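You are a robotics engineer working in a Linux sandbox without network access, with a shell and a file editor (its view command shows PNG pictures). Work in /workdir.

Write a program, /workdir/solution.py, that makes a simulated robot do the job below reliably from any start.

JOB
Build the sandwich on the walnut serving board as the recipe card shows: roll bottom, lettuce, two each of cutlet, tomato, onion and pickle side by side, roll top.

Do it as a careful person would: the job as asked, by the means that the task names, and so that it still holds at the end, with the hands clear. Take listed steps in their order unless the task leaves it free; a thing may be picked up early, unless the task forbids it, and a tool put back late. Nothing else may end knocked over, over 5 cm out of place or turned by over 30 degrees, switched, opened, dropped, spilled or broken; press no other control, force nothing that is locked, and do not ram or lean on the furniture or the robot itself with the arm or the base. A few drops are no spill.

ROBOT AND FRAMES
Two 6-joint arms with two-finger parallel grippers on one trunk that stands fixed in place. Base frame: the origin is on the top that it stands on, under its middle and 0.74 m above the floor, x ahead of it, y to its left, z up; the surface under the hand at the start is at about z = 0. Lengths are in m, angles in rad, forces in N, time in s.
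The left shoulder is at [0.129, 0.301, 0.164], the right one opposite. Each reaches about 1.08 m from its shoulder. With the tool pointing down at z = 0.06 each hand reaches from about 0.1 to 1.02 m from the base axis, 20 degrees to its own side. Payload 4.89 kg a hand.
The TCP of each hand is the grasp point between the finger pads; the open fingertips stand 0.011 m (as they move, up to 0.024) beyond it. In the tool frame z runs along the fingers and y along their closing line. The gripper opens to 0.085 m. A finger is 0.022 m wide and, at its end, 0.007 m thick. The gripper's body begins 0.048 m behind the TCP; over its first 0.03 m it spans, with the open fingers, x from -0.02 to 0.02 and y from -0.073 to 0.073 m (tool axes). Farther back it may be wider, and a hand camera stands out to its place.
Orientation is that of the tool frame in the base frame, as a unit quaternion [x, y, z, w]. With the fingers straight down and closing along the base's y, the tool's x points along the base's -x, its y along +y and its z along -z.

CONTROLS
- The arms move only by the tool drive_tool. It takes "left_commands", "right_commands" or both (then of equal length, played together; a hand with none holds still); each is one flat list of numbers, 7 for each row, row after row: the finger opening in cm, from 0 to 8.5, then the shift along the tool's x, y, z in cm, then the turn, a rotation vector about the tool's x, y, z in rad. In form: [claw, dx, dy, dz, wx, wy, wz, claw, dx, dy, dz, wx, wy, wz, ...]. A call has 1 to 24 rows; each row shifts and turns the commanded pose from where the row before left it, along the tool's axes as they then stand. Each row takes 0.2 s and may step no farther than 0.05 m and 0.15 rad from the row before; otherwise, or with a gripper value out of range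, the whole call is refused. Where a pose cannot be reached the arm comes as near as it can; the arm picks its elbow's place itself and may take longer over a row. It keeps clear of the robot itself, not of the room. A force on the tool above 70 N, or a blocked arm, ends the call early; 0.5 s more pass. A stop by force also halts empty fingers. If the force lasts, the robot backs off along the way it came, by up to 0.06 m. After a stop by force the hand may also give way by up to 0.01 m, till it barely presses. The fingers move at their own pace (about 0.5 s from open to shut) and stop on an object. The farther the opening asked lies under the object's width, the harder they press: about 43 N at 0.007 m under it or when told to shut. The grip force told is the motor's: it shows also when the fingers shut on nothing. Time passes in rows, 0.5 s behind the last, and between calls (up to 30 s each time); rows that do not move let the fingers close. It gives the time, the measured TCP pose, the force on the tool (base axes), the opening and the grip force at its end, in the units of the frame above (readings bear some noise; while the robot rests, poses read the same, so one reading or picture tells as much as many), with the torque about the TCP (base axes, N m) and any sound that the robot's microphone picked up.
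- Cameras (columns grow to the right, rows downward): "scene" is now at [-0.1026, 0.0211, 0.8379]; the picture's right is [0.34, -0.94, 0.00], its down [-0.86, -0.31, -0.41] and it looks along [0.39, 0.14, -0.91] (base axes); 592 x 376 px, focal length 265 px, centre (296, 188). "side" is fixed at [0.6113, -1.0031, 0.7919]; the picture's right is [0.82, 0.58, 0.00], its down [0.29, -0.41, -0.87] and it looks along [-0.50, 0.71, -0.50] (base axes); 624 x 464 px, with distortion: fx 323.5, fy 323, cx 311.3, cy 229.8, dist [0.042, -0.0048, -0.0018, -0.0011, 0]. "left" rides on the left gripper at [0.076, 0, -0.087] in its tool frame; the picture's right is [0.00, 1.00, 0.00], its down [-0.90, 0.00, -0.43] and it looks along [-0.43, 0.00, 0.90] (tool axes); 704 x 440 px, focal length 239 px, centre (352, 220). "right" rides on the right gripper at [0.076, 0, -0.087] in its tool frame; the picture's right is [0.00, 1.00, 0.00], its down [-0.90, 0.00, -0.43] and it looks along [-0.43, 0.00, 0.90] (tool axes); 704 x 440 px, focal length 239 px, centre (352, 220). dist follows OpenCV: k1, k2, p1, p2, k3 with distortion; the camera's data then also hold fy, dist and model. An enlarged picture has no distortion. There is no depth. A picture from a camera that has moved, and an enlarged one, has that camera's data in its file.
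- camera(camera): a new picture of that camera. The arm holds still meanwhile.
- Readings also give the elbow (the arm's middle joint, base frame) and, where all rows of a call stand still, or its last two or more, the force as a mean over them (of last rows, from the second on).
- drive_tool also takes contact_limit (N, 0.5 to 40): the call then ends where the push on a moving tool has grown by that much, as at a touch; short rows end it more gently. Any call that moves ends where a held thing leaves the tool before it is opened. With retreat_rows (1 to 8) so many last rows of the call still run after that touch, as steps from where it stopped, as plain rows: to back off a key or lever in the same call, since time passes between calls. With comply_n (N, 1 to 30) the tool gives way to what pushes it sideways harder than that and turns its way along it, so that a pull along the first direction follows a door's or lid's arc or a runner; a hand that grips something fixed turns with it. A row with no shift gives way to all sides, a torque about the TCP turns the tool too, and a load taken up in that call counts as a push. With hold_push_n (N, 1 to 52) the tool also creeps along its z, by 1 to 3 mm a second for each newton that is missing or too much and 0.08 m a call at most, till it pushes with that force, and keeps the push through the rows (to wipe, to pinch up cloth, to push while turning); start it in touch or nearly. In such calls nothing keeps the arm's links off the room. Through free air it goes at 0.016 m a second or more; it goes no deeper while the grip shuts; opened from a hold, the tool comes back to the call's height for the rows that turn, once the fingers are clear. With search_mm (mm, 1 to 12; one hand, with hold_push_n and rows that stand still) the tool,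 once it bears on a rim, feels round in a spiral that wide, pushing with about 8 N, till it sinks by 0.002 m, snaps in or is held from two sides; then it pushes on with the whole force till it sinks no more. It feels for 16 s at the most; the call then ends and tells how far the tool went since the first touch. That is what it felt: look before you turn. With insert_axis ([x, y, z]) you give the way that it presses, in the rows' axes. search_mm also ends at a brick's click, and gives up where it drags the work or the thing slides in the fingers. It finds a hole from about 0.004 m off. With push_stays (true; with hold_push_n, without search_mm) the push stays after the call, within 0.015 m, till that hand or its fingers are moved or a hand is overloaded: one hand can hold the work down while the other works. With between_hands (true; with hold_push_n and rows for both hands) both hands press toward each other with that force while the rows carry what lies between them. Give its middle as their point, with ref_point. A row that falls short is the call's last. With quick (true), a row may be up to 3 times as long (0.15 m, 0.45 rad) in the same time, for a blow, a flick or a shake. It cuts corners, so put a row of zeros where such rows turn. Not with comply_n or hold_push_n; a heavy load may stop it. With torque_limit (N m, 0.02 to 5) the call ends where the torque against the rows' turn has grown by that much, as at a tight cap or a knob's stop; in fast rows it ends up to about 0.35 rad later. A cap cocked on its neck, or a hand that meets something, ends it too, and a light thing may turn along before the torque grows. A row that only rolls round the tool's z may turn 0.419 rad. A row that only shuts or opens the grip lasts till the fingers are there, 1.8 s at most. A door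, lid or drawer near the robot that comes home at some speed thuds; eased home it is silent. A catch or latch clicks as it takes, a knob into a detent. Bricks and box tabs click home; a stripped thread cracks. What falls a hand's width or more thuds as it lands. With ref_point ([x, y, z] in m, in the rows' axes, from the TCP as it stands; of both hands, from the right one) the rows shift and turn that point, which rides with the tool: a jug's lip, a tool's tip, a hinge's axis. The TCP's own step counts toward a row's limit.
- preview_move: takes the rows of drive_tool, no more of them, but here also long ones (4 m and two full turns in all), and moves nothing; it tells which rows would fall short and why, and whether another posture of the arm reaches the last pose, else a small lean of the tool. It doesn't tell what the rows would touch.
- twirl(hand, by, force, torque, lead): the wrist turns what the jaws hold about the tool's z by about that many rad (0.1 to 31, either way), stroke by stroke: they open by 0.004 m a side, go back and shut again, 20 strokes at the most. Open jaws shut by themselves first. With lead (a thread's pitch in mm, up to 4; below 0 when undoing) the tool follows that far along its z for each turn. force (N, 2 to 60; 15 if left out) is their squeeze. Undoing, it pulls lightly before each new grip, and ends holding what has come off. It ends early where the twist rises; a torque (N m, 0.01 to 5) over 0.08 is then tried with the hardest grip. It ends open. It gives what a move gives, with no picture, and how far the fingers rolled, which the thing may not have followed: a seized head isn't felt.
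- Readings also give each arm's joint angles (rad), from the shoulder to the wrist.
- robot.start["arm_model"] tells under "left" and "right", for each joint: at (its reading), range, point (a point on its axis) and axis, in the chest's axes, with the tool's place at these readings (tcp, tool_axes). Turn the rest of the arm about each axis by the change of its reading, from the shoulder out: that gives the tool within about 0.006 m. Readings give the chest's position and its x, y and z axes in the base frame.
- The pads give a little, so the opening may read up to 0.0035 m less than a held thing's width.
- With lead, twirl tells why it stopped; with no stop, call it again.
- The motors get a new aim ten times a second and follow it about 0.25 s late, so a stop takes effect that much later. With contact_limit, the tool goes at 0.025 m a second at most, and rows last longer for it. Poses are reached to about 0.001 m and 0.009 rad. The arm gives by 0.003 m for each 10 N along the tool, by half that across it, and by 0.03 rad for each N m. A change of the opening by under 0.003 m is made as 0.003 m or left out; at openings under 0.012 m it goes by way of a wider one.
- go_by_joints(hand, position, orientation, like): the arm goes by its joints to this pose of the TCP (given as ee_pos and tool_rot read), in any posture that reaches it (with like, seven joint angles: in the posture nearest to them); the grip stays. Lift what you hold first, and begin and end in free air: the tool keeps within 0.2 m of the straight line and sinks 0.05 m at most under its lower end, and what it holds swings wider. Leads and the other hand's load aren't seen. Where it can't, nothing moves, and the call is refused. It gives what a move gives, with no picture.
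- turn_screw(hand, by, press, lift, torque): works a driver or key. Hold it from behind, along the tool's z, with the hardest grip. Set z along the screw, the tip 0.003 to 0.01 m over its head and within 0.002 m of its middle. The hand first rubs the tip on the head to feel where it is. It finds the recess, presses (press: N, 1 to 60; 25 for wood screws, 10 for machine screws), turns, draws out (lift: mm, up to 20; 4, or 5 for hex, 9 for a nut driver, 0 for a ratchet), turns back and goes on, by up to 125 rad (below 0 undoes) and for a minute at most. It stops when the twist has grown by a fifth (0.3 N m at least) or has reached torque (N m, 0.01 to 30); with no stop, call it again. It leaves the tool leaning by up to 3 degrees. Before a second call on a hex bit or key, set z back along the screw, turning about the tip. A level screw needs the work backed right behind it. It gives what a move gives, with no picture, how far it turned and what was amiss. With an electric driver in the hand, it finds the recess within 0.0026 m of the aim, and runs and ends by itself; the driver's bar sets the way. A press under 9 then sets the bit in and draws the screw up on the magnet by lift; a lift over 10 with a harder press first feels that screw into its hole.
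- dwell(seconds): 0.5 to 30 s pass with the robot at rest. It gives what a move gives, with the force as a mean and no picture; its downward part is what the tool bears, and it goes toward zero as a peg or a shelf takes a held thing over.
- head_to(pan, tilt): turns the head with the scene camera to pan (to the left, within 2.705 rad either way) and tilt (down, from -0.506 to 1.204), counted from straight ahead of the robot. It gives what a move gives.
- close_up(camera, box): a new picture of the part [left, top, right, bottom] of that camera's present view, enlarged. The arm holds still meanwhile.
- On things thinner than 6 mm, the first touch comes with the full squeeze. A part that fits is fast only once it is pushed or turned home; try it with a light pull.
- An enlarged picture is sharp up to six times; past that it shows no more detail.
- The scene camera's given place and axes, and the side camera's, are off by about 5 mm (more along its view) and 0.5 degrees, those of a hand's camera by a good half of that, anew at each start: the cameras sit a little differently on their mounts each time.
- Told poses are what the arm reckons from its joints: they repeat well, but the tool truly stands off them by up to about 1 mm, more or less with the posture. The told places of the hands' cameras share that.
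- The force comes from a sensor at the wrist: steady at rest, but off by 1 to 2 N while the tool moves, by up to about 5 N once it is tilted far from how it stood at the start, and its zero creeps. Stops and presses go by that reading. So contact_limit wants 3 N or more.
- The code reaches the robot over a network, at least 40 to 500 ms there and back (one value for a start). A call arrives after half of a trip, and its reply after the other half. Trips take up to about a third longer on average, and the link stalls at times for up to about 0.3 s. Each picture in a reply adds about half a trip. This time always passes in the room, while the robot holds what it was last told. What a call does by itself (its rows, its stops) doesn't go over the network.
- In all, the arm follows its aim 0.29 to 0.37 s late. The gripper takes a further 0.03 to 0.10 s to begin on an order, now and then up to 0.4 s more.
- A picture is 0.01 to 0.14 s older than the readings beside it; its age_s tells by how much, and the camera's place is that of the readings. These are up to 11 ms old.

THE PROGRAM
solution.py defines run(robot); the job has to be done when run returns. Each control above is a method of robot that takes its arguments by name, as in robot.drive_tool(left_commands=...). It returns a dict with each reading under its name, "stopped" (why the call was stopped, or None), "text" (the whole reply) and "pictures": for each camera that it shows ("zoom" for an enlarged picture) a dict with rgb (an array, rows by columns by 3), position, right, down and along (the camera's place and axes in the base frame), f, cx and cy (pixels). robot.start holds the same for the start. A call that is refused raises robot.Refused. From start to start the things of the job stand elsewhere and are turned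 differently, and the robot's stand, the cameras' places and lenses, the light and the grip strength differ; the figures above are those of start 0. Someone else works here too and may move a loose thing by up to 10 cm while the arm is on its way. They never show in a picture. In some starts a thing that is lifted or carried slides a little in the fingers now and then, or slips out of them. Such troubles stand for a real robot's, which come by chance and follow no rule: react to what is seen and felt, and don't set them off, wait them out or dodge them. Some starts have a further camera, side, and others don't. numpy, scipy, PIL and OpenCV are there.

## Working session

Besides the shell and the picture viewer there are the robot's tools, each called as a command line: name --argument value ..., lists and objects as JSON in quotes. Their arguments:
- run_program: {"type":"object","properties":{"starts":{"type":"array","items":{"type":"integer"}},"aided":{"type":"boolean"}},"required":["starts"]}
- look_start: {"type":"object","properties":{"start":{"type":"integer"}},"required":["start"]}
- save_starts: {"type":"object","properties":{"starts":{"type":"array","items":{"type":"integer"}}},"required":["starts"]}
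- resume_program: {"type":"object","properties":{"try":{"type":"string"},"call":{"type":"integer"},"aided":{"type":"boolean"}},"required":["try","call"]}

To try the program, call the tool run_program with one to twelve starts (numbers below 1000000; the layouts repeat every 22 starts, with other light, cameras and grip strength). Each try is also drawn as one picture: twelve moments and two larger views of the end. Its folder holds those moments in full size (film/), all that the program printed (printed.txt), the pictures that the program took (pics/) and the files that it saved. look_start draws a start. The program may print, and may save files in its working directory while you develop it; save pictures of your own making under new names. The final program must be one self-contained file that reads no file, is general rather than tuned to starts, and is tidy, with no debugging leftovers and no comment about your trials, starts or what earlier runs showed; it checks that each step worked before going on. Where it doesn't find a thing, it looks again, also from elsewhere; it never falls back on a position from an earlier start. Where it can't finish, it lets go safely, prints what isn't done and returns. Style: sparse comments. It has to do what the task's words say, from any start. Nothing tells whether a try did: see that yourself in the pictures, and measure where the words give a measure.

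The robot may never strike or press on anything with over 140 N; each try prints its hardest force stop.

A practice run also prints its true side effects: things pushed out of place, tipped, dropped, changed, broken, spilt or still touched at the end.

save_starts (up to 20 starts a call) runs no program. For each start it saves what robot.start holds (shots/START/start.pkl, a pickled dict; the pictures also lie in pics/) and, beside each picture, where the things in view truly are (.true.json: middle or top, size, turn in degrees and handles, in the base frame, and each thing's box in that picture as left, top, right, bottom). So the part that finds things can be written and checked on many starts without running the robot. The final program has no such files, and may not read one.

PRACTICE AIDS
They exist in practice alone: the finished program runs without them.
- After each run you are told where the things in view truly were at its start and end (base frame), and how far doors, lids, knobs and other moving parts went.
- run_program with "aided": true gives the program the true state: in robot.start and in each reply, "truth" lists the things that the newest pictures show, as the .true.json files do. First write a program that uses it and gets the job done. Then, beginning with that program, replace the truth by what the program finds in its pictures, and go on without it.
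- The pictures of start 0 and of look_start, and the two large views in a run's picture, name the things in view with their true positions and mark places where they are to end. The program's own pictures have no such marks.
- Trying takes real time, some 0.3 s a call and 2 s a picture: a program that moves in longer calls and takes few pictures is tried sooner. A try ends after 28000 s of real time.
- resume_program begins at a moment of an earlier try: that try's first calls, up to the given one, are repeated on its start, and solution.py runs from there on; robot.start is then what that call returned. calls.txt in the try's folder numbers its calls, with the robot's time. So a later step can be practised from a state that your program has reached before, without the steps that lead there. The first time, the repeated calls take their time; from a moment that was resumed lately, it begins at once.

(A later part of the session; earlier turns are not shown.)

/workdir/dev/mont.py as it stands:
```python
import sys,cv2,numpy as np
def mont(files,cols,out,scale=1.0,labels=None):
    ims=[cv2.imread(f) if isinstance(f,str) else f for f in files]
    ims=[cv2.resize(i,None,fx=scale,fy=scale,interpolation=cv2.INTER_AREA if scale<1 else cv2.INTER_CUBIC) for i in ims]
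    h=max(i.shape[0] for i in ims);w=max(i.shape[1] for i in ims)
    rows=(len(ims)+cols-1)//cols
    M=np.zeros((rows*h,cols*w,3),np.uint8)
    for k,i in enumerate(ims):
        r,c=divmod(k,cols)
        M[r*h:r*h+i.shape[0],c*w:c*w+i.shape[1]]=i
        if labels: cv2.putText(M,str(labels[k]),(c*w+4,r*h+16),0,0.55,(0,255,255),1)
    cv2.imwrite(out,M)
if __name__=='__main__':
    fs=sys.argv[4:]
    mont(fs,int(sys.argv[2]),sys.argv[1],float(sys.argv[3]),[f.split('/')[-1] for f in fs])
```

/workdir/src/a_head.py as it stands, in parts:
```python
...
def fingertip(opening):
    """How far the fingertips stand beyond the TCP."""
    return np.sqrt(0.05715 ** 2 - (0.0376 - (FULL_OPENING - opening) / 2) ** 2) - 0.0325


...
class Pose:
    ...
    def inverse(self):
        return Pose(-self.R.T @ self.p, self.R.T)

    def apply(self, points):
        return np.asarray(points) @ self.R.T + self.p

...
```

run_program --starts '[22,24,25,28,39,41]' --aided true

```text
start 22: the program ran to its end; ended at 81 s after 74 calls; force stops 0; side effects: none; picture: runs/008_start22/film.png
truly, at the start (base frame, m): roll bottom middle [0.234, 0.619, 0.01], turned 155.0 degrees; lettuce leaf middle [0.49, -0.094, 0.019], its own corners [[0.472, -0.031, 0.017], [0.453, -0.145, 0.018], [0.507, -0.154, 0.018], [0.528, -0.041, 0.017]], 100% lying open; fried cutlet middle [0.281, 0.338, 0.021], turned 57.0 degrees; fried cutlet middle [0.426, 0.305, 0.02], turned -169.0 degrees; tomato slice middle [0.461, 0.036, 0.005], turned -88.0 degrees; tomato slice middle [0.201, 0.169, 0.005], turned -114.0 degrees; red onion slice middle [0.135, 0.019, 0.005], turned 156.0 degrees; red onion slice middle [0.284, -0.033, 0.011], turned 64.0 degrees; pickle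 chip middle [0.118, -0.171, 0.005], turned -162.0 degrees; pickle chip middle [0.451, -0.323, 0.005], turned -21.0 degrees; roll top middle [0.315, 0.486, 0.013], turned 5.0 degrees; walnut serving board middle [0.338, 0.142, 0.008], turned -88.0 degrees; recipe card middle [0.646, 0.134, 0.133], turned -89.0 degrees; white prep mat middle [0.3, -0.122, 0.003], turned -88.0 degrees
truly, at the end (base frame, m): roll bottom middle [0.234, 0.619, 0.01], turned 155.0 degrees; lettuce leaf middle [0.49, -0.094, 0.019], its own corners [[0.472, -0.031, 0.017], [0.453, -0.145, 0.018], [0.507, -0.154, 0.018], [0.528, -0.041, 0.017]], 100% lying open; fried cutlet middle [0.281, 0.338, 0.021], turned 57.0 degrees; fried cutlet middle [0.426, 0.305, 0.02], turned -169.0 degrees; tomato slice middle [0.461, 0.036, 0.005], turned -88.0 degrees; tomato slice middle [0.201, 0.169, 0.005], turned -114.0 degrees; red onion slice middle [0.135, 0.019, 0.005], turned 156.0 degrees; red onion slice middle [0.284, -0.033, 0.011], turned 64.0 degrees; pickle chip middle [0.118, -0.171, 0.005], turned -162.0 degrees; pickle chip middle [0.451, -0.323, 0.005], turned -21.0 degrees; roll top middle [0.315, 0.486, 0.013], turned 5.0 degrees; walnut serving board middle [0.338, 0.142, 0.008], turned -88.0 degrees; small draining rack middle [0.349, 0.347, 0.007], turned -88.0 degrees
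right [ 0.54906147 -0.10569369  0.14      ] the arm fell short

start 24: the program ran to its end; ended at 80 s after 74 calls; force stops 0; side effects: none; picture: runs/008_start24/film.png
truly, at the start (base frame, m): roll bottom middle [0.239, 0.543, 0.01], turned 16.0 degrees; lettuce leaf middle [0.461, -0.117, 0.019], its own corners [[0.42, -0.066, 0.017], [0.447, -0.179, 0.018], [0.5, -0.167, 0.018], [0.475, -0.054, 0.017]], 100% lying open; fried cutlet middle [0.166, 0.268, 0.015], turned 61.0 degrees; fried cutlet middle [0.341, 0.328, 0.021], turned -107.0 degrees; tomato slice middle [0.419, 0.03, 0.005], turned -109.0 degrees; tomato slice middle [0.126, 0.013, 0.005], turned 89.0 degrees; red onion slice middle [0.443, -0.308, 0.005], turned -176.0 degrees; red onion slice middle [0.315, -0.077, 0.011], turned 100.0 degrees; pickle chip middle [0.319, -0.365, 0.005], turned 53.0 degrees; pickle chip middle [0.064, -0.211, 0.005], turned 74.0 degrees; roll top middle [0.308, 0.422, 0.013], turned -4.0 degrees; walnut serving board middle [0.3, 0.1, 0.008], turned -90.0 degrees; recipe card middle [0.61, 0.187, 0.133], turned -88.0 degrees
truly, at the end (base frame, m): roll bottom middle [0.239, 0.543, 0.01], turned 16.0 degrees; lettuce leaf middle [0.461, -0.117, 0.019], its own corners [[0.42, -0.066, 0.017], [0.447, -0.179, 0.018], [0.5, -0.167, 0.018], [0.475, -0.054, 0.017]], 100% lying open; fried cutlet middle [0.166, 0.268, 0.015], turned 61.0 degrees; fried cutlet middle [0.341, 0.328, 0.021], turned -107.0 degrees; tomato slice middle [0.419, 0.03, 0.005], turned -109.0 degrees; tomato slice middle [0.126, 0.013, 0.005], turned 89.0 degrees; red onion slice middle [0.443, -0.308, 0.005], turned -176.0 degrees; red onion slice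 middle [0.315, -0.077, 0.011], turned 100.0 degrees; pickle chip middle [0.319, -0.365, 0.005], turned 53.0 degrees; pickle chip middle [0.064, -0.211, 0.005], turned 74.0 degrees; roll top middle [0.308, 0.422, 0.013], turned -4.0 degrees; walnut serving board middle [0.3, 0.1, 0.008], turned -90.0 degrees

start 25: the program ran to its end; ended at 73 s after 74 calls; force stops 0; side effects: none; picture: runs/008_start25/film.png
truly, at the start (base frame, m): roll bottom middle [0.432, 0.463, 0.01], turned 178.0 degrees; lettuce leaf middle [0.513, -0.223, 0.019], its own corners [[0.464, -0.18, 0.017], [0.51, -0.286, 0.018], [0.56, -0.265, 0.018], [0.516, -0.158, 0.017]], 100% lying open; fried cutlet middle [0.21, 0.204, 0.02], turned -48.0 degrees; fried cutlet middle [0.436, 0.17, 0.008], turned -44.0 degrees; tomato slice middle [0.337, -0.407, 0.005], turned 53.0 degrees; tomato slice middle [0.253, -0.138, 0.011], turned 175.0 degrees; red onion slice middle [0.18, 0.029, 0.005], turned -83.0 degrees; red onion slice middle [0.19, -0.422, 0.005], turned -143.0 degrees; pickle chip middle [0.148, -0.213, 0.005], turned -178.0 degrees; pickle chip middle [0.176, -0.062, 0.005], turned 94.0 degrees; roll top middle [0.22, 0.353, 0.013], turned 7.0 degrees; walnut serving board middle [0.344, 0.04, 0.008], turned -84.0 degrees; recipe card middle [0.644, 0.122, 0.133], turned -95.0 degrees; upturned relish dish middle [0.513, -0.223, 0.01], turned -67.0 degrees; small draining rack middle [0.311, 0.242, 0.007], turned -84.0 degrees; white prep mat middle [0.29, -0.221, 0.003], turned -91.0 degrees
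truly, at the end (base frame, m): roll bottom middle [0.432, 0.463, 0.01], turned 178.0 degrees; lettuce leaf middle [0.513, -0.223, 0.019], its own corners [[0.464, -0.18, 0.017], [0.51, -0.286, 0.018], [0.56, -0.265, 0.018], [0.516, -0.158, 0.017]], 100% lying open; fried cutlet middle [0.21, 0.204, 0.02], turned -48.0 degrees; fried cutlet middle [0.436, 0.17, 0.008], turned -44.0 degrees; tomato slice middle [0.337, -0.407, 0.005], turned 53.0 degrees; tomato slice middle [0.253, -0.138, 0.011], turned 175.0 degrees; red onion slice middle [0.18, 0.029, 0.005], turned -83.0 degrees; red onion slice middle [0.19, -0.422, 0.005], turned -143.0 degrees; pickle chip middle [0.148, -0.213, 0.005], turned -178.0 degrees; pickle chip middle [0.176, -0.062, 0.005], turned 94.0 degrees; roll top middle [0.22, 0.353, 0.013], turned 7.0 degrees; walnut serving board middle [0.344, 0.04, 0.008], turned -84.0 degrees

start 28: the program ran to its end; ended at 79 s after 74 calls; force stops 0; side effects: none; picture: runs/008_start28/film.png
truly, at the start (base frame, m): roll bottom middle [0.307, 0.42, 0.01], turned 31.0 degrees; lettuce leaf middle [0.508, -0.225, 0.019], its own corners [[0.477, -0.168, 0.017], [0.483, -0.284, 0.018], [0.538, -0.281, 0.018], [0.533, -0.165, 0.017]], 100% lying open; fried cutlet middle [0.154, 0.162, 0.021], turned -103.0 degrees; fried cutlet middle [0.321, 0.1, 0.016], turned 49.0 degrees; tomato slice middle [0.204, -0.274, 0.009], turned -166.0 degrees; tomato slice middle [0.311, -0.271, 0.011], turned 35.0 degrees; red onion slice middle [0.066, -0.245, 0.005], turned 77.0 degrees; pickle chip middle [0.331, -0.492, 0.005], turned -63.0 degrees; pickle chip middle [0.277, -0.411, 0.011], turned 151.0 degrees; roll top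 middle [0.422, 0.232, 0.013], turned 26.0 degrees; walnut serving board middle [0.278, -0.098, 0.008], turned 8.0 degrees; recipe card middle [0.651, -0.144, 0.133], turned -89.0 degrees; white prep mat middle [0.3, -0.317, 0.003], turned -90.0 degrees
truly, at the end (base frame, m): roll bottom middle [0.307, 0.42, 0.01], turned 31.0 degrees; lettuce leaf middle [0.508, -0.225, 0.019], its own corners [[0.477, -0.168, 0.017], [0.483, -0.284, 0.018], [0.538, -0.281, 0.018], [0.533, -0.165, 0.017]], 100% lying open; fried cutlet middle [0.154, 0.162, 0.021], turned -103.0 degrees; fried cutlet middle [0.321, 0.1, 0.016], turned 49.0 degrees; tomato slice middle [0.204, -0.274, 0.009], turned -166.0 degrees; tomato slice middle [0.311, -0.271, 0.011], turned 35.0 degrees; red onion slice middle [0.066, -0.245, 0.005], turned 77.0 degrees; red onion slice middle [0.203, -0.497, 0.005], turned 77.0 degrees; pickle chip middle [0.331, -0.492, 0.005], turned -63.0 degrees; pickle chip middle [0.277, -0.411, 0.011], turned 151.0 degrees; roll top middle [0.422, 0.232, 0.013], turned 26.0 degrees; walnut serving board middle [0.278, -0.098, 0.008], turned 8.0 degrees

start 39: the program ran to its end; ended at 73 s after 74 calls; force stops 0; side effects: none; picture: runs/008_start39/film.png
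truly, at the start (base frame, m): roll bottom middle [0.366, 0.605, 0.01], turned 123.0 degrees; lettuce leaf middle [0.447, -0.106, 0.019], its own corners [[0.448, -0.041, 0.017], [0.397, -0.145, 0.018], [0.446, -0.169, 0.018], [0.499, -0.066, 0.017]], 100% lying open; fried cutlet middle [0.175, 0.264, 0.008], turned 155.0 degrees; fried cutlet middle [0.42, 0.317, 0.021], turned 153.0 degrees; tomato slice middle [0.279, -0.187, 0.011], turned 129.0 degrees; tomato slice middle [0.333, -0.053, 0.011], turned -40.0 degrees; red onion slice middle [0.105, 0.091, 0.005], turned -118.0 degrees; red onion slice middle [0.372, -0.316, 0.005], turned 4.0 degrees; pickle chip middle [0.153, -0.109, 0.005], turned -89.0 degrees; pickle chip middle [0.374, -0.217, 0.011], turned -177.0 degrees; roll top middle [0.337, 0.446, 0.013], turned -180.0 degrees; walnut serving board middle [0.341, 0.117, 0.008], turned 153.0 degrees; recipe card middle [0.631, 0.258, 0.133], turned -100.0 degrees; white prep mat middle [0.29, -0.125, 0.003], turned -90.0 degrees; small draining rack middle [0.356, 0.351, 0.007], turned -94.0 degrees
truly, at the end (base frame, m): roll bottom middle [0.366, 0.605, 0.01], turned 123.0 degrees; lettuce leaf middle [0.447, -0.106, 0.019], its own corners [[0.448, -0.041, 0.017], [0.397, -0.145, 0.018], [0.446, -0.169, 0.018], [0.499, -0.066, 0.017]], 100% lying open; fried cutlet middle [0.175, 0.264, 0.008], turned 155.0 degrees; fried cutlet middle [0.42, 0.317, 0.021], turned 153.0 degrees; tomato slice middle [0.279, -0.187, 0.011], turned 129.0 degrees; tomato slice middle [0.333, -0.053, 0.011], turned -40.0 degrees; red onion slice middle [0.105, 0.091, 0.005], turned -118.0 degrees; red onion slice middle [0.372, -0.316, 0.005], turned 4.0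 degrees; pickle chip middle [0.153, -0.109, 0.005], turned -89.0 degrees; pickle chip middle [0.374, -0.217, 0.011], turned -177.0 degrees; roll top middle [0.337, 0.446, 0.013], turned -180.0 degrees; walnut serving board middle [0.341, 0.117, 0.008], turned 153.0 degrees; small draining rack middle [0.356, 0.351, 0.007], turned -94.0 degrees

start 41: the program ran to its end; ended at 70 s after 72 calls; force stops 0; side effects: none; picture: runs/008_start41/film.png
truly, at the start (base frame, m): roll bottom middle [0.173, 0.681, 0.01], turned -126.0 degrees; lettuce leaf middle [0.402, -0.11, 0.019], its own corners [[0.383, -0.047, 0.017], [0.367, -0.162, 0.018], [0.421, -0.17, 0.018], [0.439, -0.056, 0.017]], 100% lying open; fried cutlet middle [0.369, 0.437, 0.021], turned 91.0 degrees; tomato slice middle [0.024, 0.096, 0.005], turned 117.0 degrees; tomato slice middle [0.253, 0.015, 0.011], turned -76.0 degrees; red onion slice middle [0.171, -0.141, 0.011], turned 107.0 degrees; red onion slice middle [0.196, -0.26, 0.005], turned -174.0 degrees; pickle chip middle [0.348, -0.263, 0.005], turned 121.0 degrees; pickle chip middle [0.262, -0.126, 0.011], turned 40.0 degrees; roll top middle [0.219, 0.514, 0.013], turned -1.0 degrees; walnut serving board middle [0.265, 0.199, 0.008], turned 105.0 degrees; recipe card middle [0.537, 0.291, 0.133], turned -88.0 degrees; white prep mat middle [0.24, -0.075, 0.003], turned -90.0 degrees; small draining rack middle [0.29, 0.405, 0.007], turned -90.0 degrees
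truly, at the end (base frame, m): roll bottom middle [0.173, 0.681, 0.01], turned -126.0 degrees; lettuce leaf middle [0.402, -0.11, 0.019], its own corners [[0.383, -0.047, 0.017], [0.367, -0.162, 0.018], [0.421, -0.17, 0.018], [0.439, -0.056, 0.017]], 100% lying open; fried cutlet middle [0.211, 0.353, 0.021], turned 5.0 degrees; fried cutlet middle [0.369, 0.437, 0.021], turned 91.0 degrees; tomato slice middle [0.024, 0.096, 0.005], turned 117.0 degrees; tomato slice middle [0.253, 0.015, 0.011], turned -76.0 degrees; red onion slice middle [0.171, -0.141, 0.011], turned 107.0 degrees; red onion slice middle [0.196, -0.26, 0.005], turned -174.0 degrees; pickle chip middle [0.348, -0.263, 0.005], turned 121.0 degrees; pickle chip middle [0.262, -0.126, 0.011], turned 40.0 degrees; roll top middle [0.219, 0.514, 0.013], turned -1.0 degrees; walnut serving board middle [0.265, 0.199, 0.008], turned 105.0 degrees; small draining rack middle [0.29, 0.405, 0.007], turned -90.0 degrees; recipe card middle [0.537, 0.291, 0.133], turned -88.0 degrees
unreachable right [-0.024  0.133  0.14 ]
```

```bash
cd /workdir; ls runs
```

```text
003_start0
004_start0
005_start0
006_start0
007_start8
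008_start22
008_start24
008_start25
008_start28
008_start39
008_start41
```

```bash
cd /workdir; cat > dev/data.py <<'E'
import glob,json,pickle,cv2,numpy as np,os
def load(run):
    log=pickle.load(open(run+'/log.pkl','rb'))
    fs=[f for f in sorted(glob.glob(run+'/pics/*.png'),key=lambda f:int(os.path.basename(f).split('_')[0])) if not os.path.basename(f).startswith('000')]
    assert len(fs)==len(log),(run,len(fs),len(log))
    for e,f in zip(log,fs):
        c=json.load(open(f[:-4]+'.json'))
        e['pic']={k:(np.array(v) if isinstance(v,list) else v) for k,v in c.items()}
        e['pic']['rgb']=cv2.imread(f)[:,:,::-1].copy(); e['file']=f
    return log
E
python3 -c "
import sys,glob; sys.path.insert(0,'dev')
from mont import mont; from data import load
fs=[]
for r in sorted(glob.glob('runs/008*')): fs+=[e['file'] for e in load(r) if e['tag']=='survey']
mont(fs,3,'dev/m1.png',0.85,[f[5:16] for f in fs])
"
```

```text
(no output)
```

View /workdir/dev/m1.png

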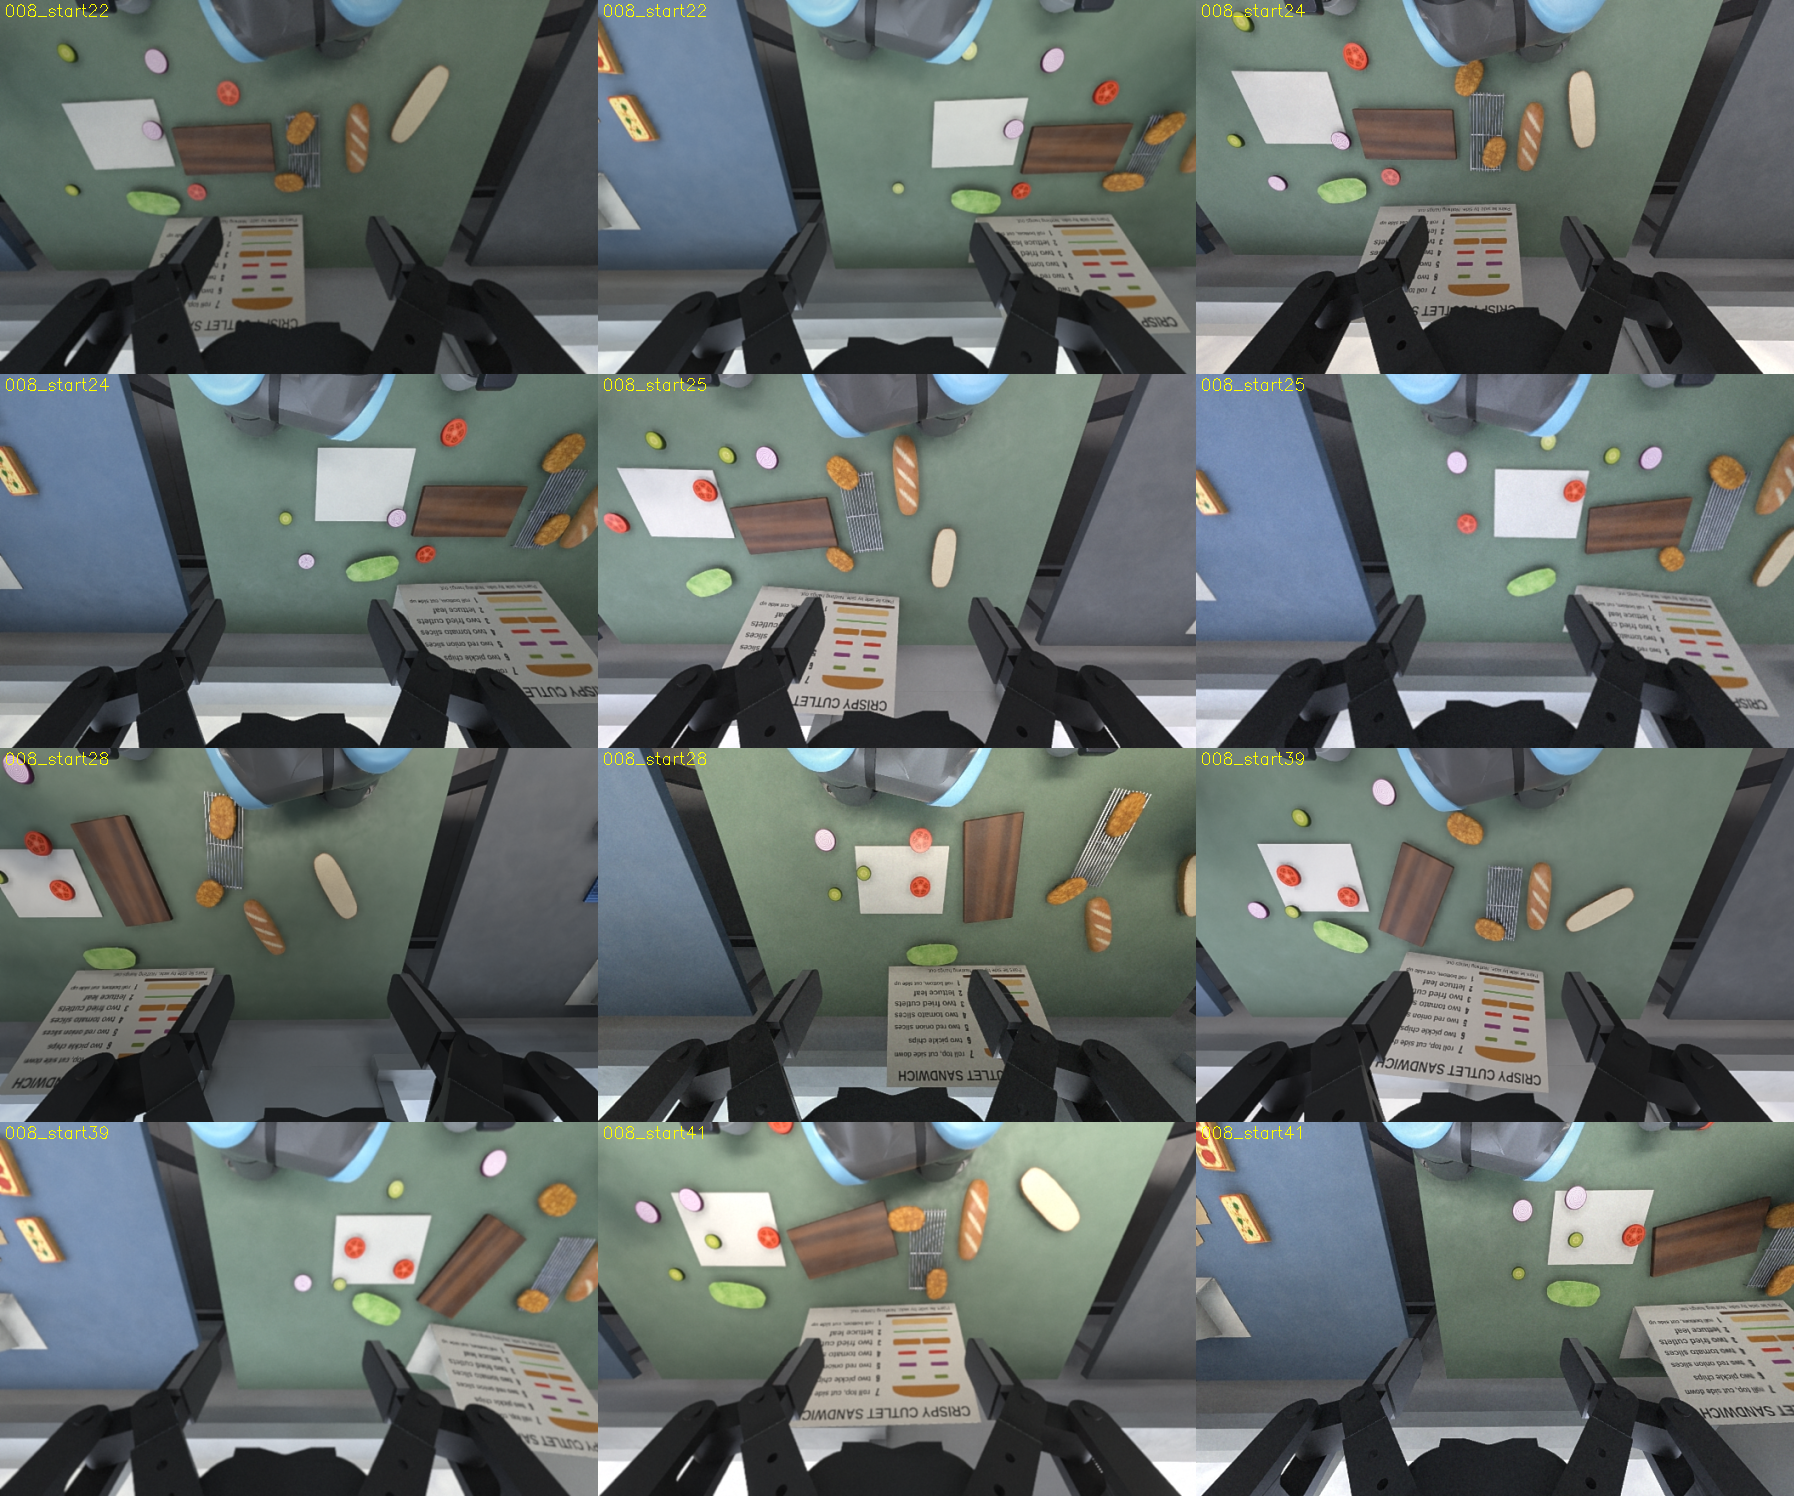

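```bash
cd /workdir; cat > dev/col.py <<'E'
import sys,glob,pickle,json,cv2,numpy as np
sys.path.insert(0,'dev'); from data import load
def proj(c,P):
    d=np.array(P)-c['position']; z=d@c['along']
    return np.stack([c['cx']+c['f']*(d@c['right'])/z-.5,c['cy']+c['f']*(d@c['down'])/z-.5],-1)
def allviews():
    out=[]
    for r in sorted(glob.glob('runs/008*')): out+=[(e['pic'],e['truth'],e['file']) for e in load(r)]
    for s in range(22):
        st=pickle.load(open(f'shots/{s}/start.pkl','rb'))
        for c in('left','right','scene'): out.append((st['pictures'][c],json.load(open(f'shots/{s}/pics/000_{c}.true.json'))['things'],f'{s}{c}'))
    return out
TAB=np.array([90,114,96.])
def tablecol(rgb):
    p=rgb[::3,::3].reshape(-1,3).astype(float)+1
    l=np.log(p); g=l[:,1]-(l[:,0]+l[:,2])/2; y=l[:,0]-l[:,2]
    m=(g>0.09)&(g<0.4)&(abs(y)<0.35)&(p[:,1]>40)
    return np.median(p[m],0) if m.sum()>200 else None
if __name__=='__main__':
    import collections
    D=collections.defaultdict(list); T=[]
    for pic,truth,f in allviews():
        t=tablecol(pic['rgb'])
        if t is None: print('no table',f); continue
        T.append(t)
        im=cv2.GaussianBlur(pic['rgb'].astype(np.float32),(0,0),0.8)*(TAB/t)
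        H,W=im.shape[:2]
        p=im[::9,::9].reshape(-1,3)+1; l=np.log(p); g=l[:,1]-(l[:,0]+l[:,2])/2; y=l[:,0]-l[:,2]
        D['table'].append(p[(g>0.1)&(g<0.35)&(abs(y)<0.3)&(p[:,1]>40)][::20])
        for o in truth:
            n=o['name']
            if n in('recipe card','upturned relish dish','small draining rack'): continue
            if 'size' in o: sz=o['size']; yaw=np.radians(o['yaw'])
            elif n=='lettuce leaf': sz=[.06,.06,0];yaw=0
            else: continue
            r=np.sqrt(np.random.rand(40))*.4;a=np.random.rand(40)*6.28
            x=r*np.cos(a)*sz[0];y=r*np.sin(a)*sz[1]
            P=np.array(o['centre'])+np.c_[x*np.cos(yaw)-y*np.sin(yaw),x*np.sin(yaw)+y*np.cos(yaw),np.full(40,sz[2]/2)]
            if ((P-pic['position'])@pic['along']).min()<.05: continue
            uv=proj(pic,P).round().astype(int)
            if uv.min()<0 or uv[:,0].max()>=W or uv[:,1].max()>=(250 if W==704 else H): continue
            D[n].append(im[uv[:,1],uv[:,0]])
    T=np.array(T); print(np.percentile(T,[0,5,50,95,100],axis=0)); lt=np.log(T); print(np.percentile(np.c_[lt[:,1]-(lt[:,0]+lt[:,2])/2,lt[:,0]-lt[:,2]],[0,5,50,95,100],axis=0).round(2))
    ims=[]
    for n,v in D.items():
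        p=np.concatenate(v); hsv=cv2.cvtColor((p/255).astype(np.float32)[None],cv2.COLOR_RGB2HSV)[0]
        h=(hsv[:,0]+100)%360-100
        print(n.ljust(22),len(v),'H',np.percentile(h,[2,10,50,90,98]).round(),'S',np.percentile(hsv[:,1],[2,10,50,90,98]).round(2),'V',np.percentile(hsv[:,2],[2,10,50,90,98]).round(2))
        a=np.zeros((420,360,3),np.uint8)
        col=np.clip(p[:,::-1]*1.3,0,255)
        x=np.clip(h+100,0,359).astype(int)
        a[np.clip(200-hsv[:,1]*200,0,199).astype(int),x]=col
        a[np.clip(420-hsv[:,2]*180,201,419).astype(int),x]=col
        a[200]=80; a[:,100]=60; a[:,130]=40; a[:,160]=60; a[:,220]=60
        ims.append(a)
    from mont import mont; mont(ims,5,'dev/m1.png',1.0,list(D))
E
python3 dev/col.py
```

```text
[[ 62.   73.   64. ]
 [ 72.   84.4  74.2]
 [101.  116.  104. ]
 [122.8 142.8 130. ]
 [147.  160.  149. ]]
[[ 0.09 -0.17]
 [ 0.1  -0.12]
 [ 0.13 -0.04]
 [ 0.15  0.05]
 [ 0.16  0.12]]
table                  185 H [ 84. 126. 135. 143. 149.] S [0.12 0.18 0.21 0.23 0.24] V [0.23 0.33 0.45 0.54 0.65]
roll bottom            50 H [ 61.  64.  71. 157. 191.] S [0.09 0.13 0.19 0.21 0.37] V [0.39 0.52 0.67 0.8  0.86]
lettuce leaf           71 H [ 91.  92.  95.  99. 100.] S [0.37 0.38 0.43 0.46 0.48] V [0.54 0.61 0.68 0.77 0.82]
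fried cutlet           146 H [ 34.  35.  38.  40. 119.] S [0.27 0.56 0.63 0.67 0.69] V [0.39 0.47 0.57 0.66 0.72]
tomato slice           119 H [ 7.  9. 13. 17. 30.] S [0.24 0.43 0.67 0.76 0.81] V [0.48 0.56 0.67 0.77 0.85]
red onion slice        110 H [-97. -89. 119. 247. 257.] S [0.01 0.02 0.05 0.09 0.16] V [0.4  0.57 0.72 0.82 0.86]
pickle chip            115 H [ 70.  72.  76.  94. 170.] S [0.13 0.27 0.47 0.56 0.6 ] V [0.34 0.45 0.62 0.73 0.79]
roll top               53 H [ 30.  32.  38. 142. 187.] S [0.09 0.17 0.4  0.52 0.57] V [0.35 0.43 0.54 0.66 0.75]
walnut serving board   59 H [27. 29. 31. 34. 37.] S [0.2  0.24 0.32 0.4  0.44] V [0.26 0.29 0.35 0.42 0.47]
white prep mat         29 H [  9.  85. 132. 147. 156.] S [0.06 0.08 0.09 0.14 0.7 ] V [0.52 0.64 0.74 0.81 0.86]
```

View /workdir/dev/m1.png

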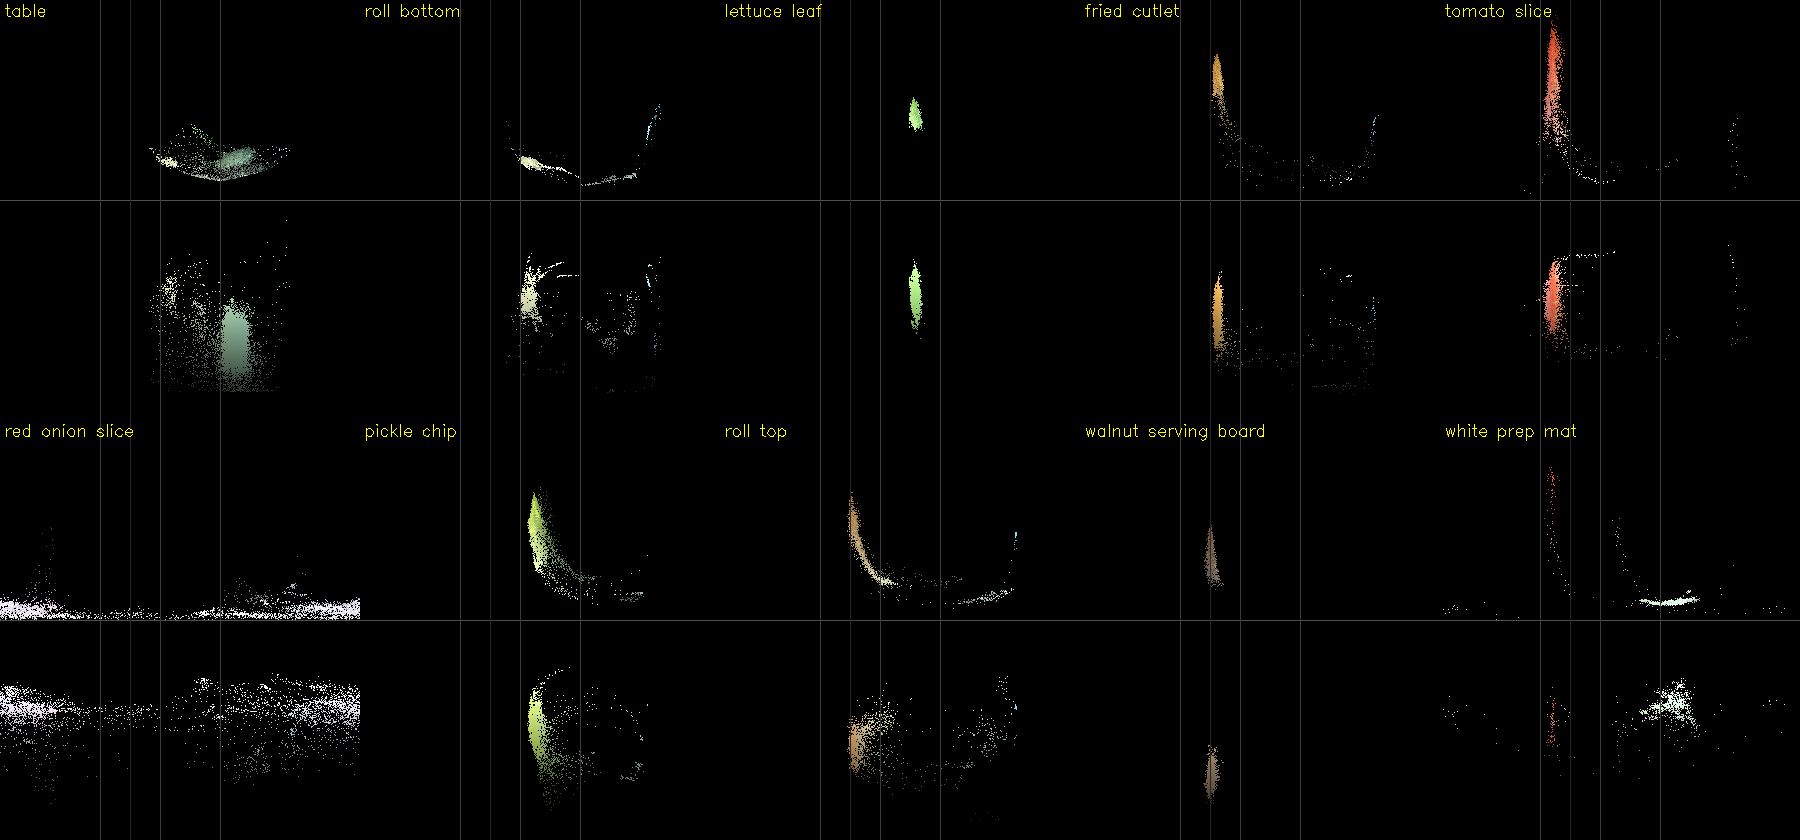

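```bash
cd /workdir; cat > dev/fing.py <<'E'
import sys,glob; sys.path.insert(0,'dev'); sys.path.insert(0,'src')
from col import *; from a_head import *; from mont import mont
ims=[]
for r in sorted(glob.glob('runs/008*'))[:4]:
    e=[e for e in load(r) if e['tag']=='roll bottom'][0]; pic=e['pic']; T=Pose(*e['pose'])
    print(r,e['w'],T.inverse().apply(pic['position']).round(4),(T.R.T@pic['along']).round(4),(T.R.T@pic['right']).round(4),pic['f'])
    S=3; x0,y0=200,230
    im=cv2.resize(np.clip(pic['rgb'][y0:y0+150,x0:x0+304,::-1]*1.8,0,255).astype(np.uint8),None,fx=S,fy=S,interpolation=cv2.INTER_CUBIC)
    for s in(-1,1):
        w=e['w']/2;z=fingertip(e['w'])
        P=[[.011,s*(w+.007),z-.037],[.011,s*(w+.007),z],[.011,s*w,z],[-.011,s*w,z],[-.011,s*w,z-.037]]
        uv=(proj(pic,T.apply(P))+.5-[x0,y0])*S
        cv2.polylines(im,[uv.astype(np.int32)],False,(0,255,255),1)
    ims.append(im)
mont(ims,2,'dev/m1.png')
E
python3 dev/fing.py
```

```text
runs/008_start22 0.0853 [ 0.0765 -0.0005 -0.0873] [-0.4303  0.0032  0.9027] [ 3.0e-04  1.0e+00 -3.4e-03] 238.6
runs/008_start24 0.0852 [ 0.0769 -0.0003 -0.0871] [-4.306e-01  8.000e-04  9.026e-01] [-5.0e-04  1.0e+00 -1.2e-03] 238.6
runs/008_start25 0.0852 [ 0.0759  0.     -0.0873] [-4.302e-01  1.000e-04  9.027e-01] [-1.2e-03  1.0e+00 -6.0e-04] 238.6
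runs/008_start28 0.0853 [ 0.0759  0.0003 -0.0875] [-0.4302  0.      0.9027] [1.3e-03 1.0e+00 6.0e-04] 238.6
```

View /workdir/dev/m1.png

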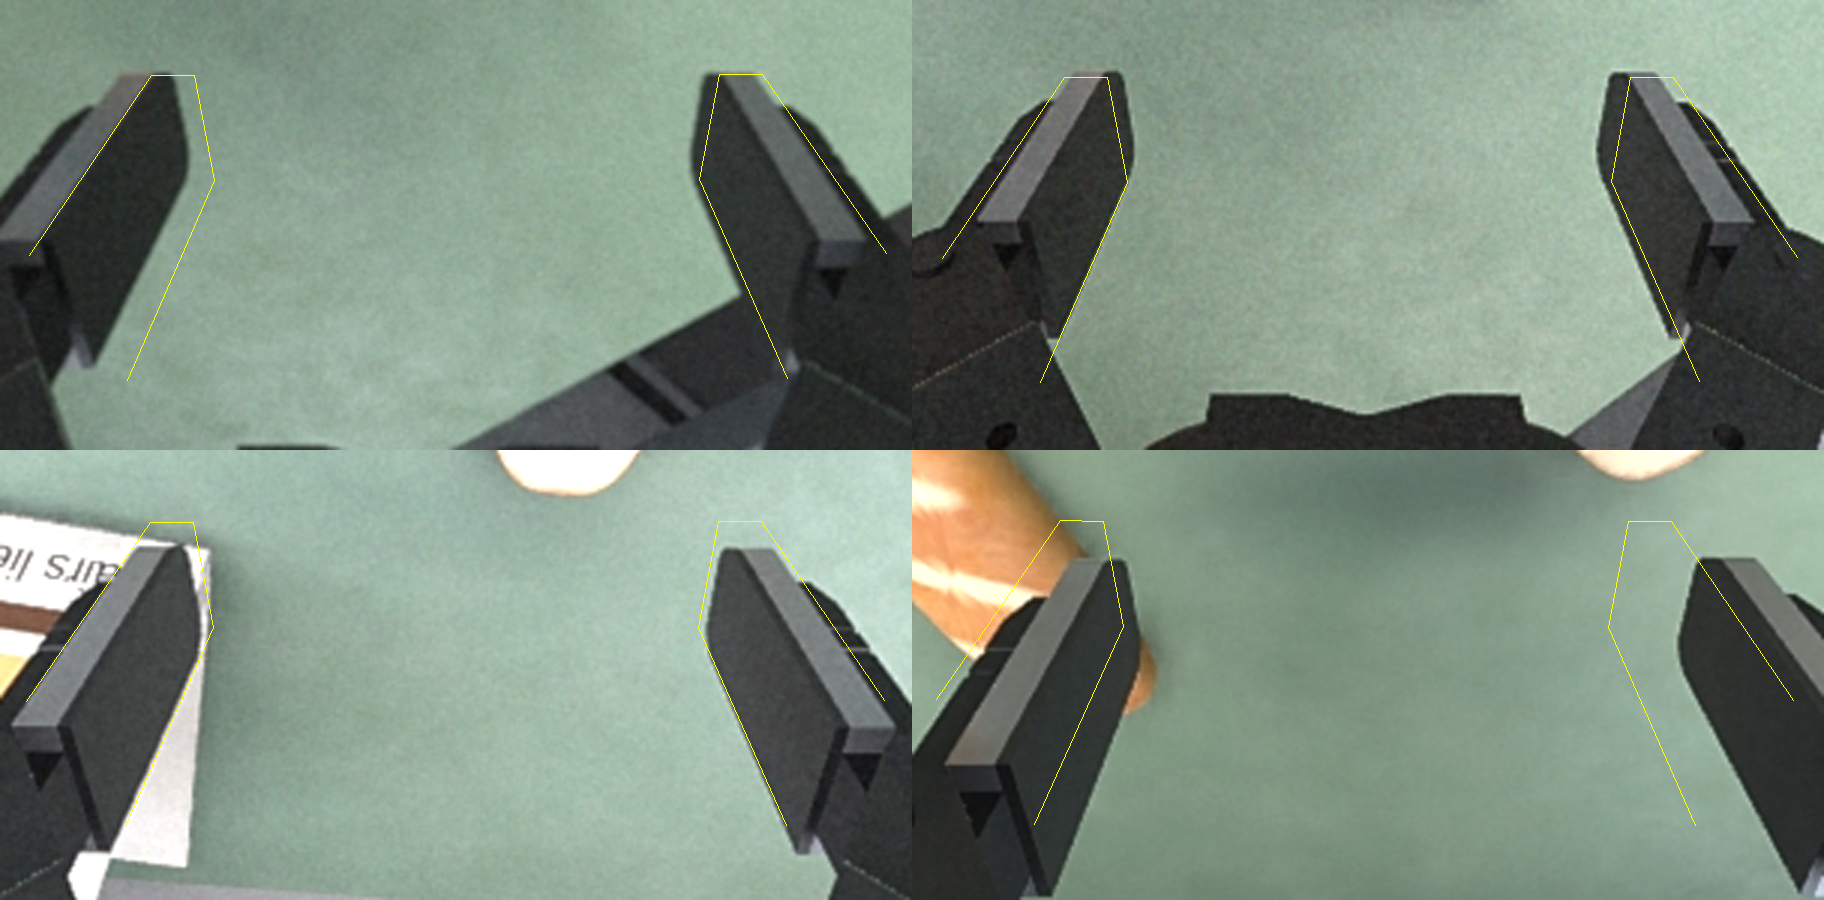

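```bash
cd /workdir; cat > dev/cal.py <<'E'
import sys,glob,time; sys.path.insert(0,'dev'); sys.path.insert(0,'src')
from data import load; from a_head import *
CAM=Pose(np.array([0.0762,0,-0.0872]),np.array([[0,-.9027,-.4303],[1,0,0],[0,-.4303,.9027]]))
def sample(image,uv):
    flat=uv.reshape(-1,2)
    return ndimage.map_coordinates(image,[flat[:,1],flat[:,0]],order=1,mode='nearest').reshape(uv.shape[:-1])
def cal(pic,w,rot=False):
    grey=cv2.GaussianBlur(pic['rgb'].astype(np.float32).mean(2),(0,0),0.7)
    tip=fingertip(w); P=[];N=[]
    for s in(-1,1):
        for z in np.linspace(tip-.030,tip-.006,12):
            P+=[[-.011,s*w/2,z],[.011,s*w/2,z]]; N+=[[-1,0,0],[1,0,0]]
        for x in np.linspace(-.006,.006,10): P.append([x,s*w/2,tip]);N.append([0,0,1])
    P=np.array(P);N=np.array(N,float)
    along=np.cross(N,[0,1,0])
    pr=lambda Q:Q[...,:2]/Q[...,2:]*pic['f']+[pic['cx']-.5,pic['cy']-.5]
    I=CAM.inverse(); Q=I.apply(P)
    t=pr(I.apply(P+along*1e-3))-pr(Q); n=t[:,::-1]*[1,-1]; n/=np.linalg.norm(n,axis=1)[:,None]
    n*=np.sign(((pr(I.apply(P+N*1e-3))-pr(Q))*n).sum(1))[:,None]
    best=np.zeros(3)
    for step,k,gap in((.0015,10,2.5),(.0005,4,1.2),(.00015,4,0.8)):
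        g=best+step*(np.indices([2*k+1]*3).reshape(3,-1).T-k)
        uv=pr(Q[None]-g[:,None])
        o,i=sample(grey,uv+gap*n),sample(grey,uv-gap*n)
        if gap>2: sc=np.clip((o-i)/(i+5),-.3,.4).mean(1)
        else:
            uv0=pr(Q-best); con=sample(grey,uv0+3*n)-sample(grey,uv0-3*n)
            sc=((o-i)/np.maximum(con,15)).mean(1)
        best=g[sc.argmax()]
        if gap>2: q=sc.max()
    return best,q
if __name__=='__main__':
  for r in sorted(glob.glob('runs/008*')):
    log=load(r)
    for side in('left','right'):
        res=np.array([[*(b*1000),q] for b,q in(cal(e['pic'],e['w']) for e in log if e['side']==side)])
        print(r[-7:],side,'med',np.median(res,0).round(2),'sd',res[:,:3].std(0).round(2),'survey',(res[0]-[*np.median(res,0)[:3],0]).round(2),'minq',res[:,3].min().round(2))
E
time python3 dev/cal.py
```

```text
start22 left med [2.8  3.7  2.85 0.4 ] sd [0.05 0.08 0.1 ] survey [ 0.    0.15 -0.05  0.38] minq 0.34
start22 right med [-0.65  0.45  3.45  0.38] sd [0.31 0.67 0.49] survey [-0.9   2.15 -1.55  0.32] minq 0.31
start24 left med [ 0.35  2.8  -6.85  0.4 ] sd [0.   0.04 0.07] survey [0.   0.05 0.15 0.37] minq 0.37
start24 right med [ 1.65 -0.85  2.85  0.4 ] sd [0.05 0.05 0.03] survey [0.   0.05 0.1  0.39] minq 0.39
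start25 left med [0.2 0.3 4.  0.4] sd [0.   0.04 0.05] survey [0.   0.05 0.15 0.4 ] minq 0.39
start25 right med [ 0.15  0.85 -0.35  0.4 ] sd [0.07 0.06 0.12] survey [0.   0.   0.15 0.4 ] minq 0.39
start28 left med [-6.4   0.15 11.3   0.39] sd [0.25 0.59 0.33] survey [0.05 0.   0.15 0.36] minq 0.36
start28 right med [1.3  1.5  5.6  0.39] sd [0.05 0.02 0.07] survey [0.05 0.   0.05 0.37] minq 0.35
start39 left med [4.35 0.85 7.35 0.4 ] sd [0.   0.   0.07] survey [0.   0.   0.15 0.4 ] minq 0.39
start39 right med [4.35 2.15 1.35 0.4 ] sd [0.   0.11 0.21] survey [0.   0.3  0.   0.38] minq 0.37
start41 left med [1.65 3.5  1.   0.4 ] sd [0.04 0.1  0.13] survey [0.   0.15 0.   0.4 ] minq 0.33
start41 right med [ 2.35  3.55 -1.52  0.39] sd [1.17 0.44 3.44] survey [ 3.5   1.3  10.43  0.27] minq 0.27
real	0m9.729s
user	0m9.100s
sys	0m0.631s
```

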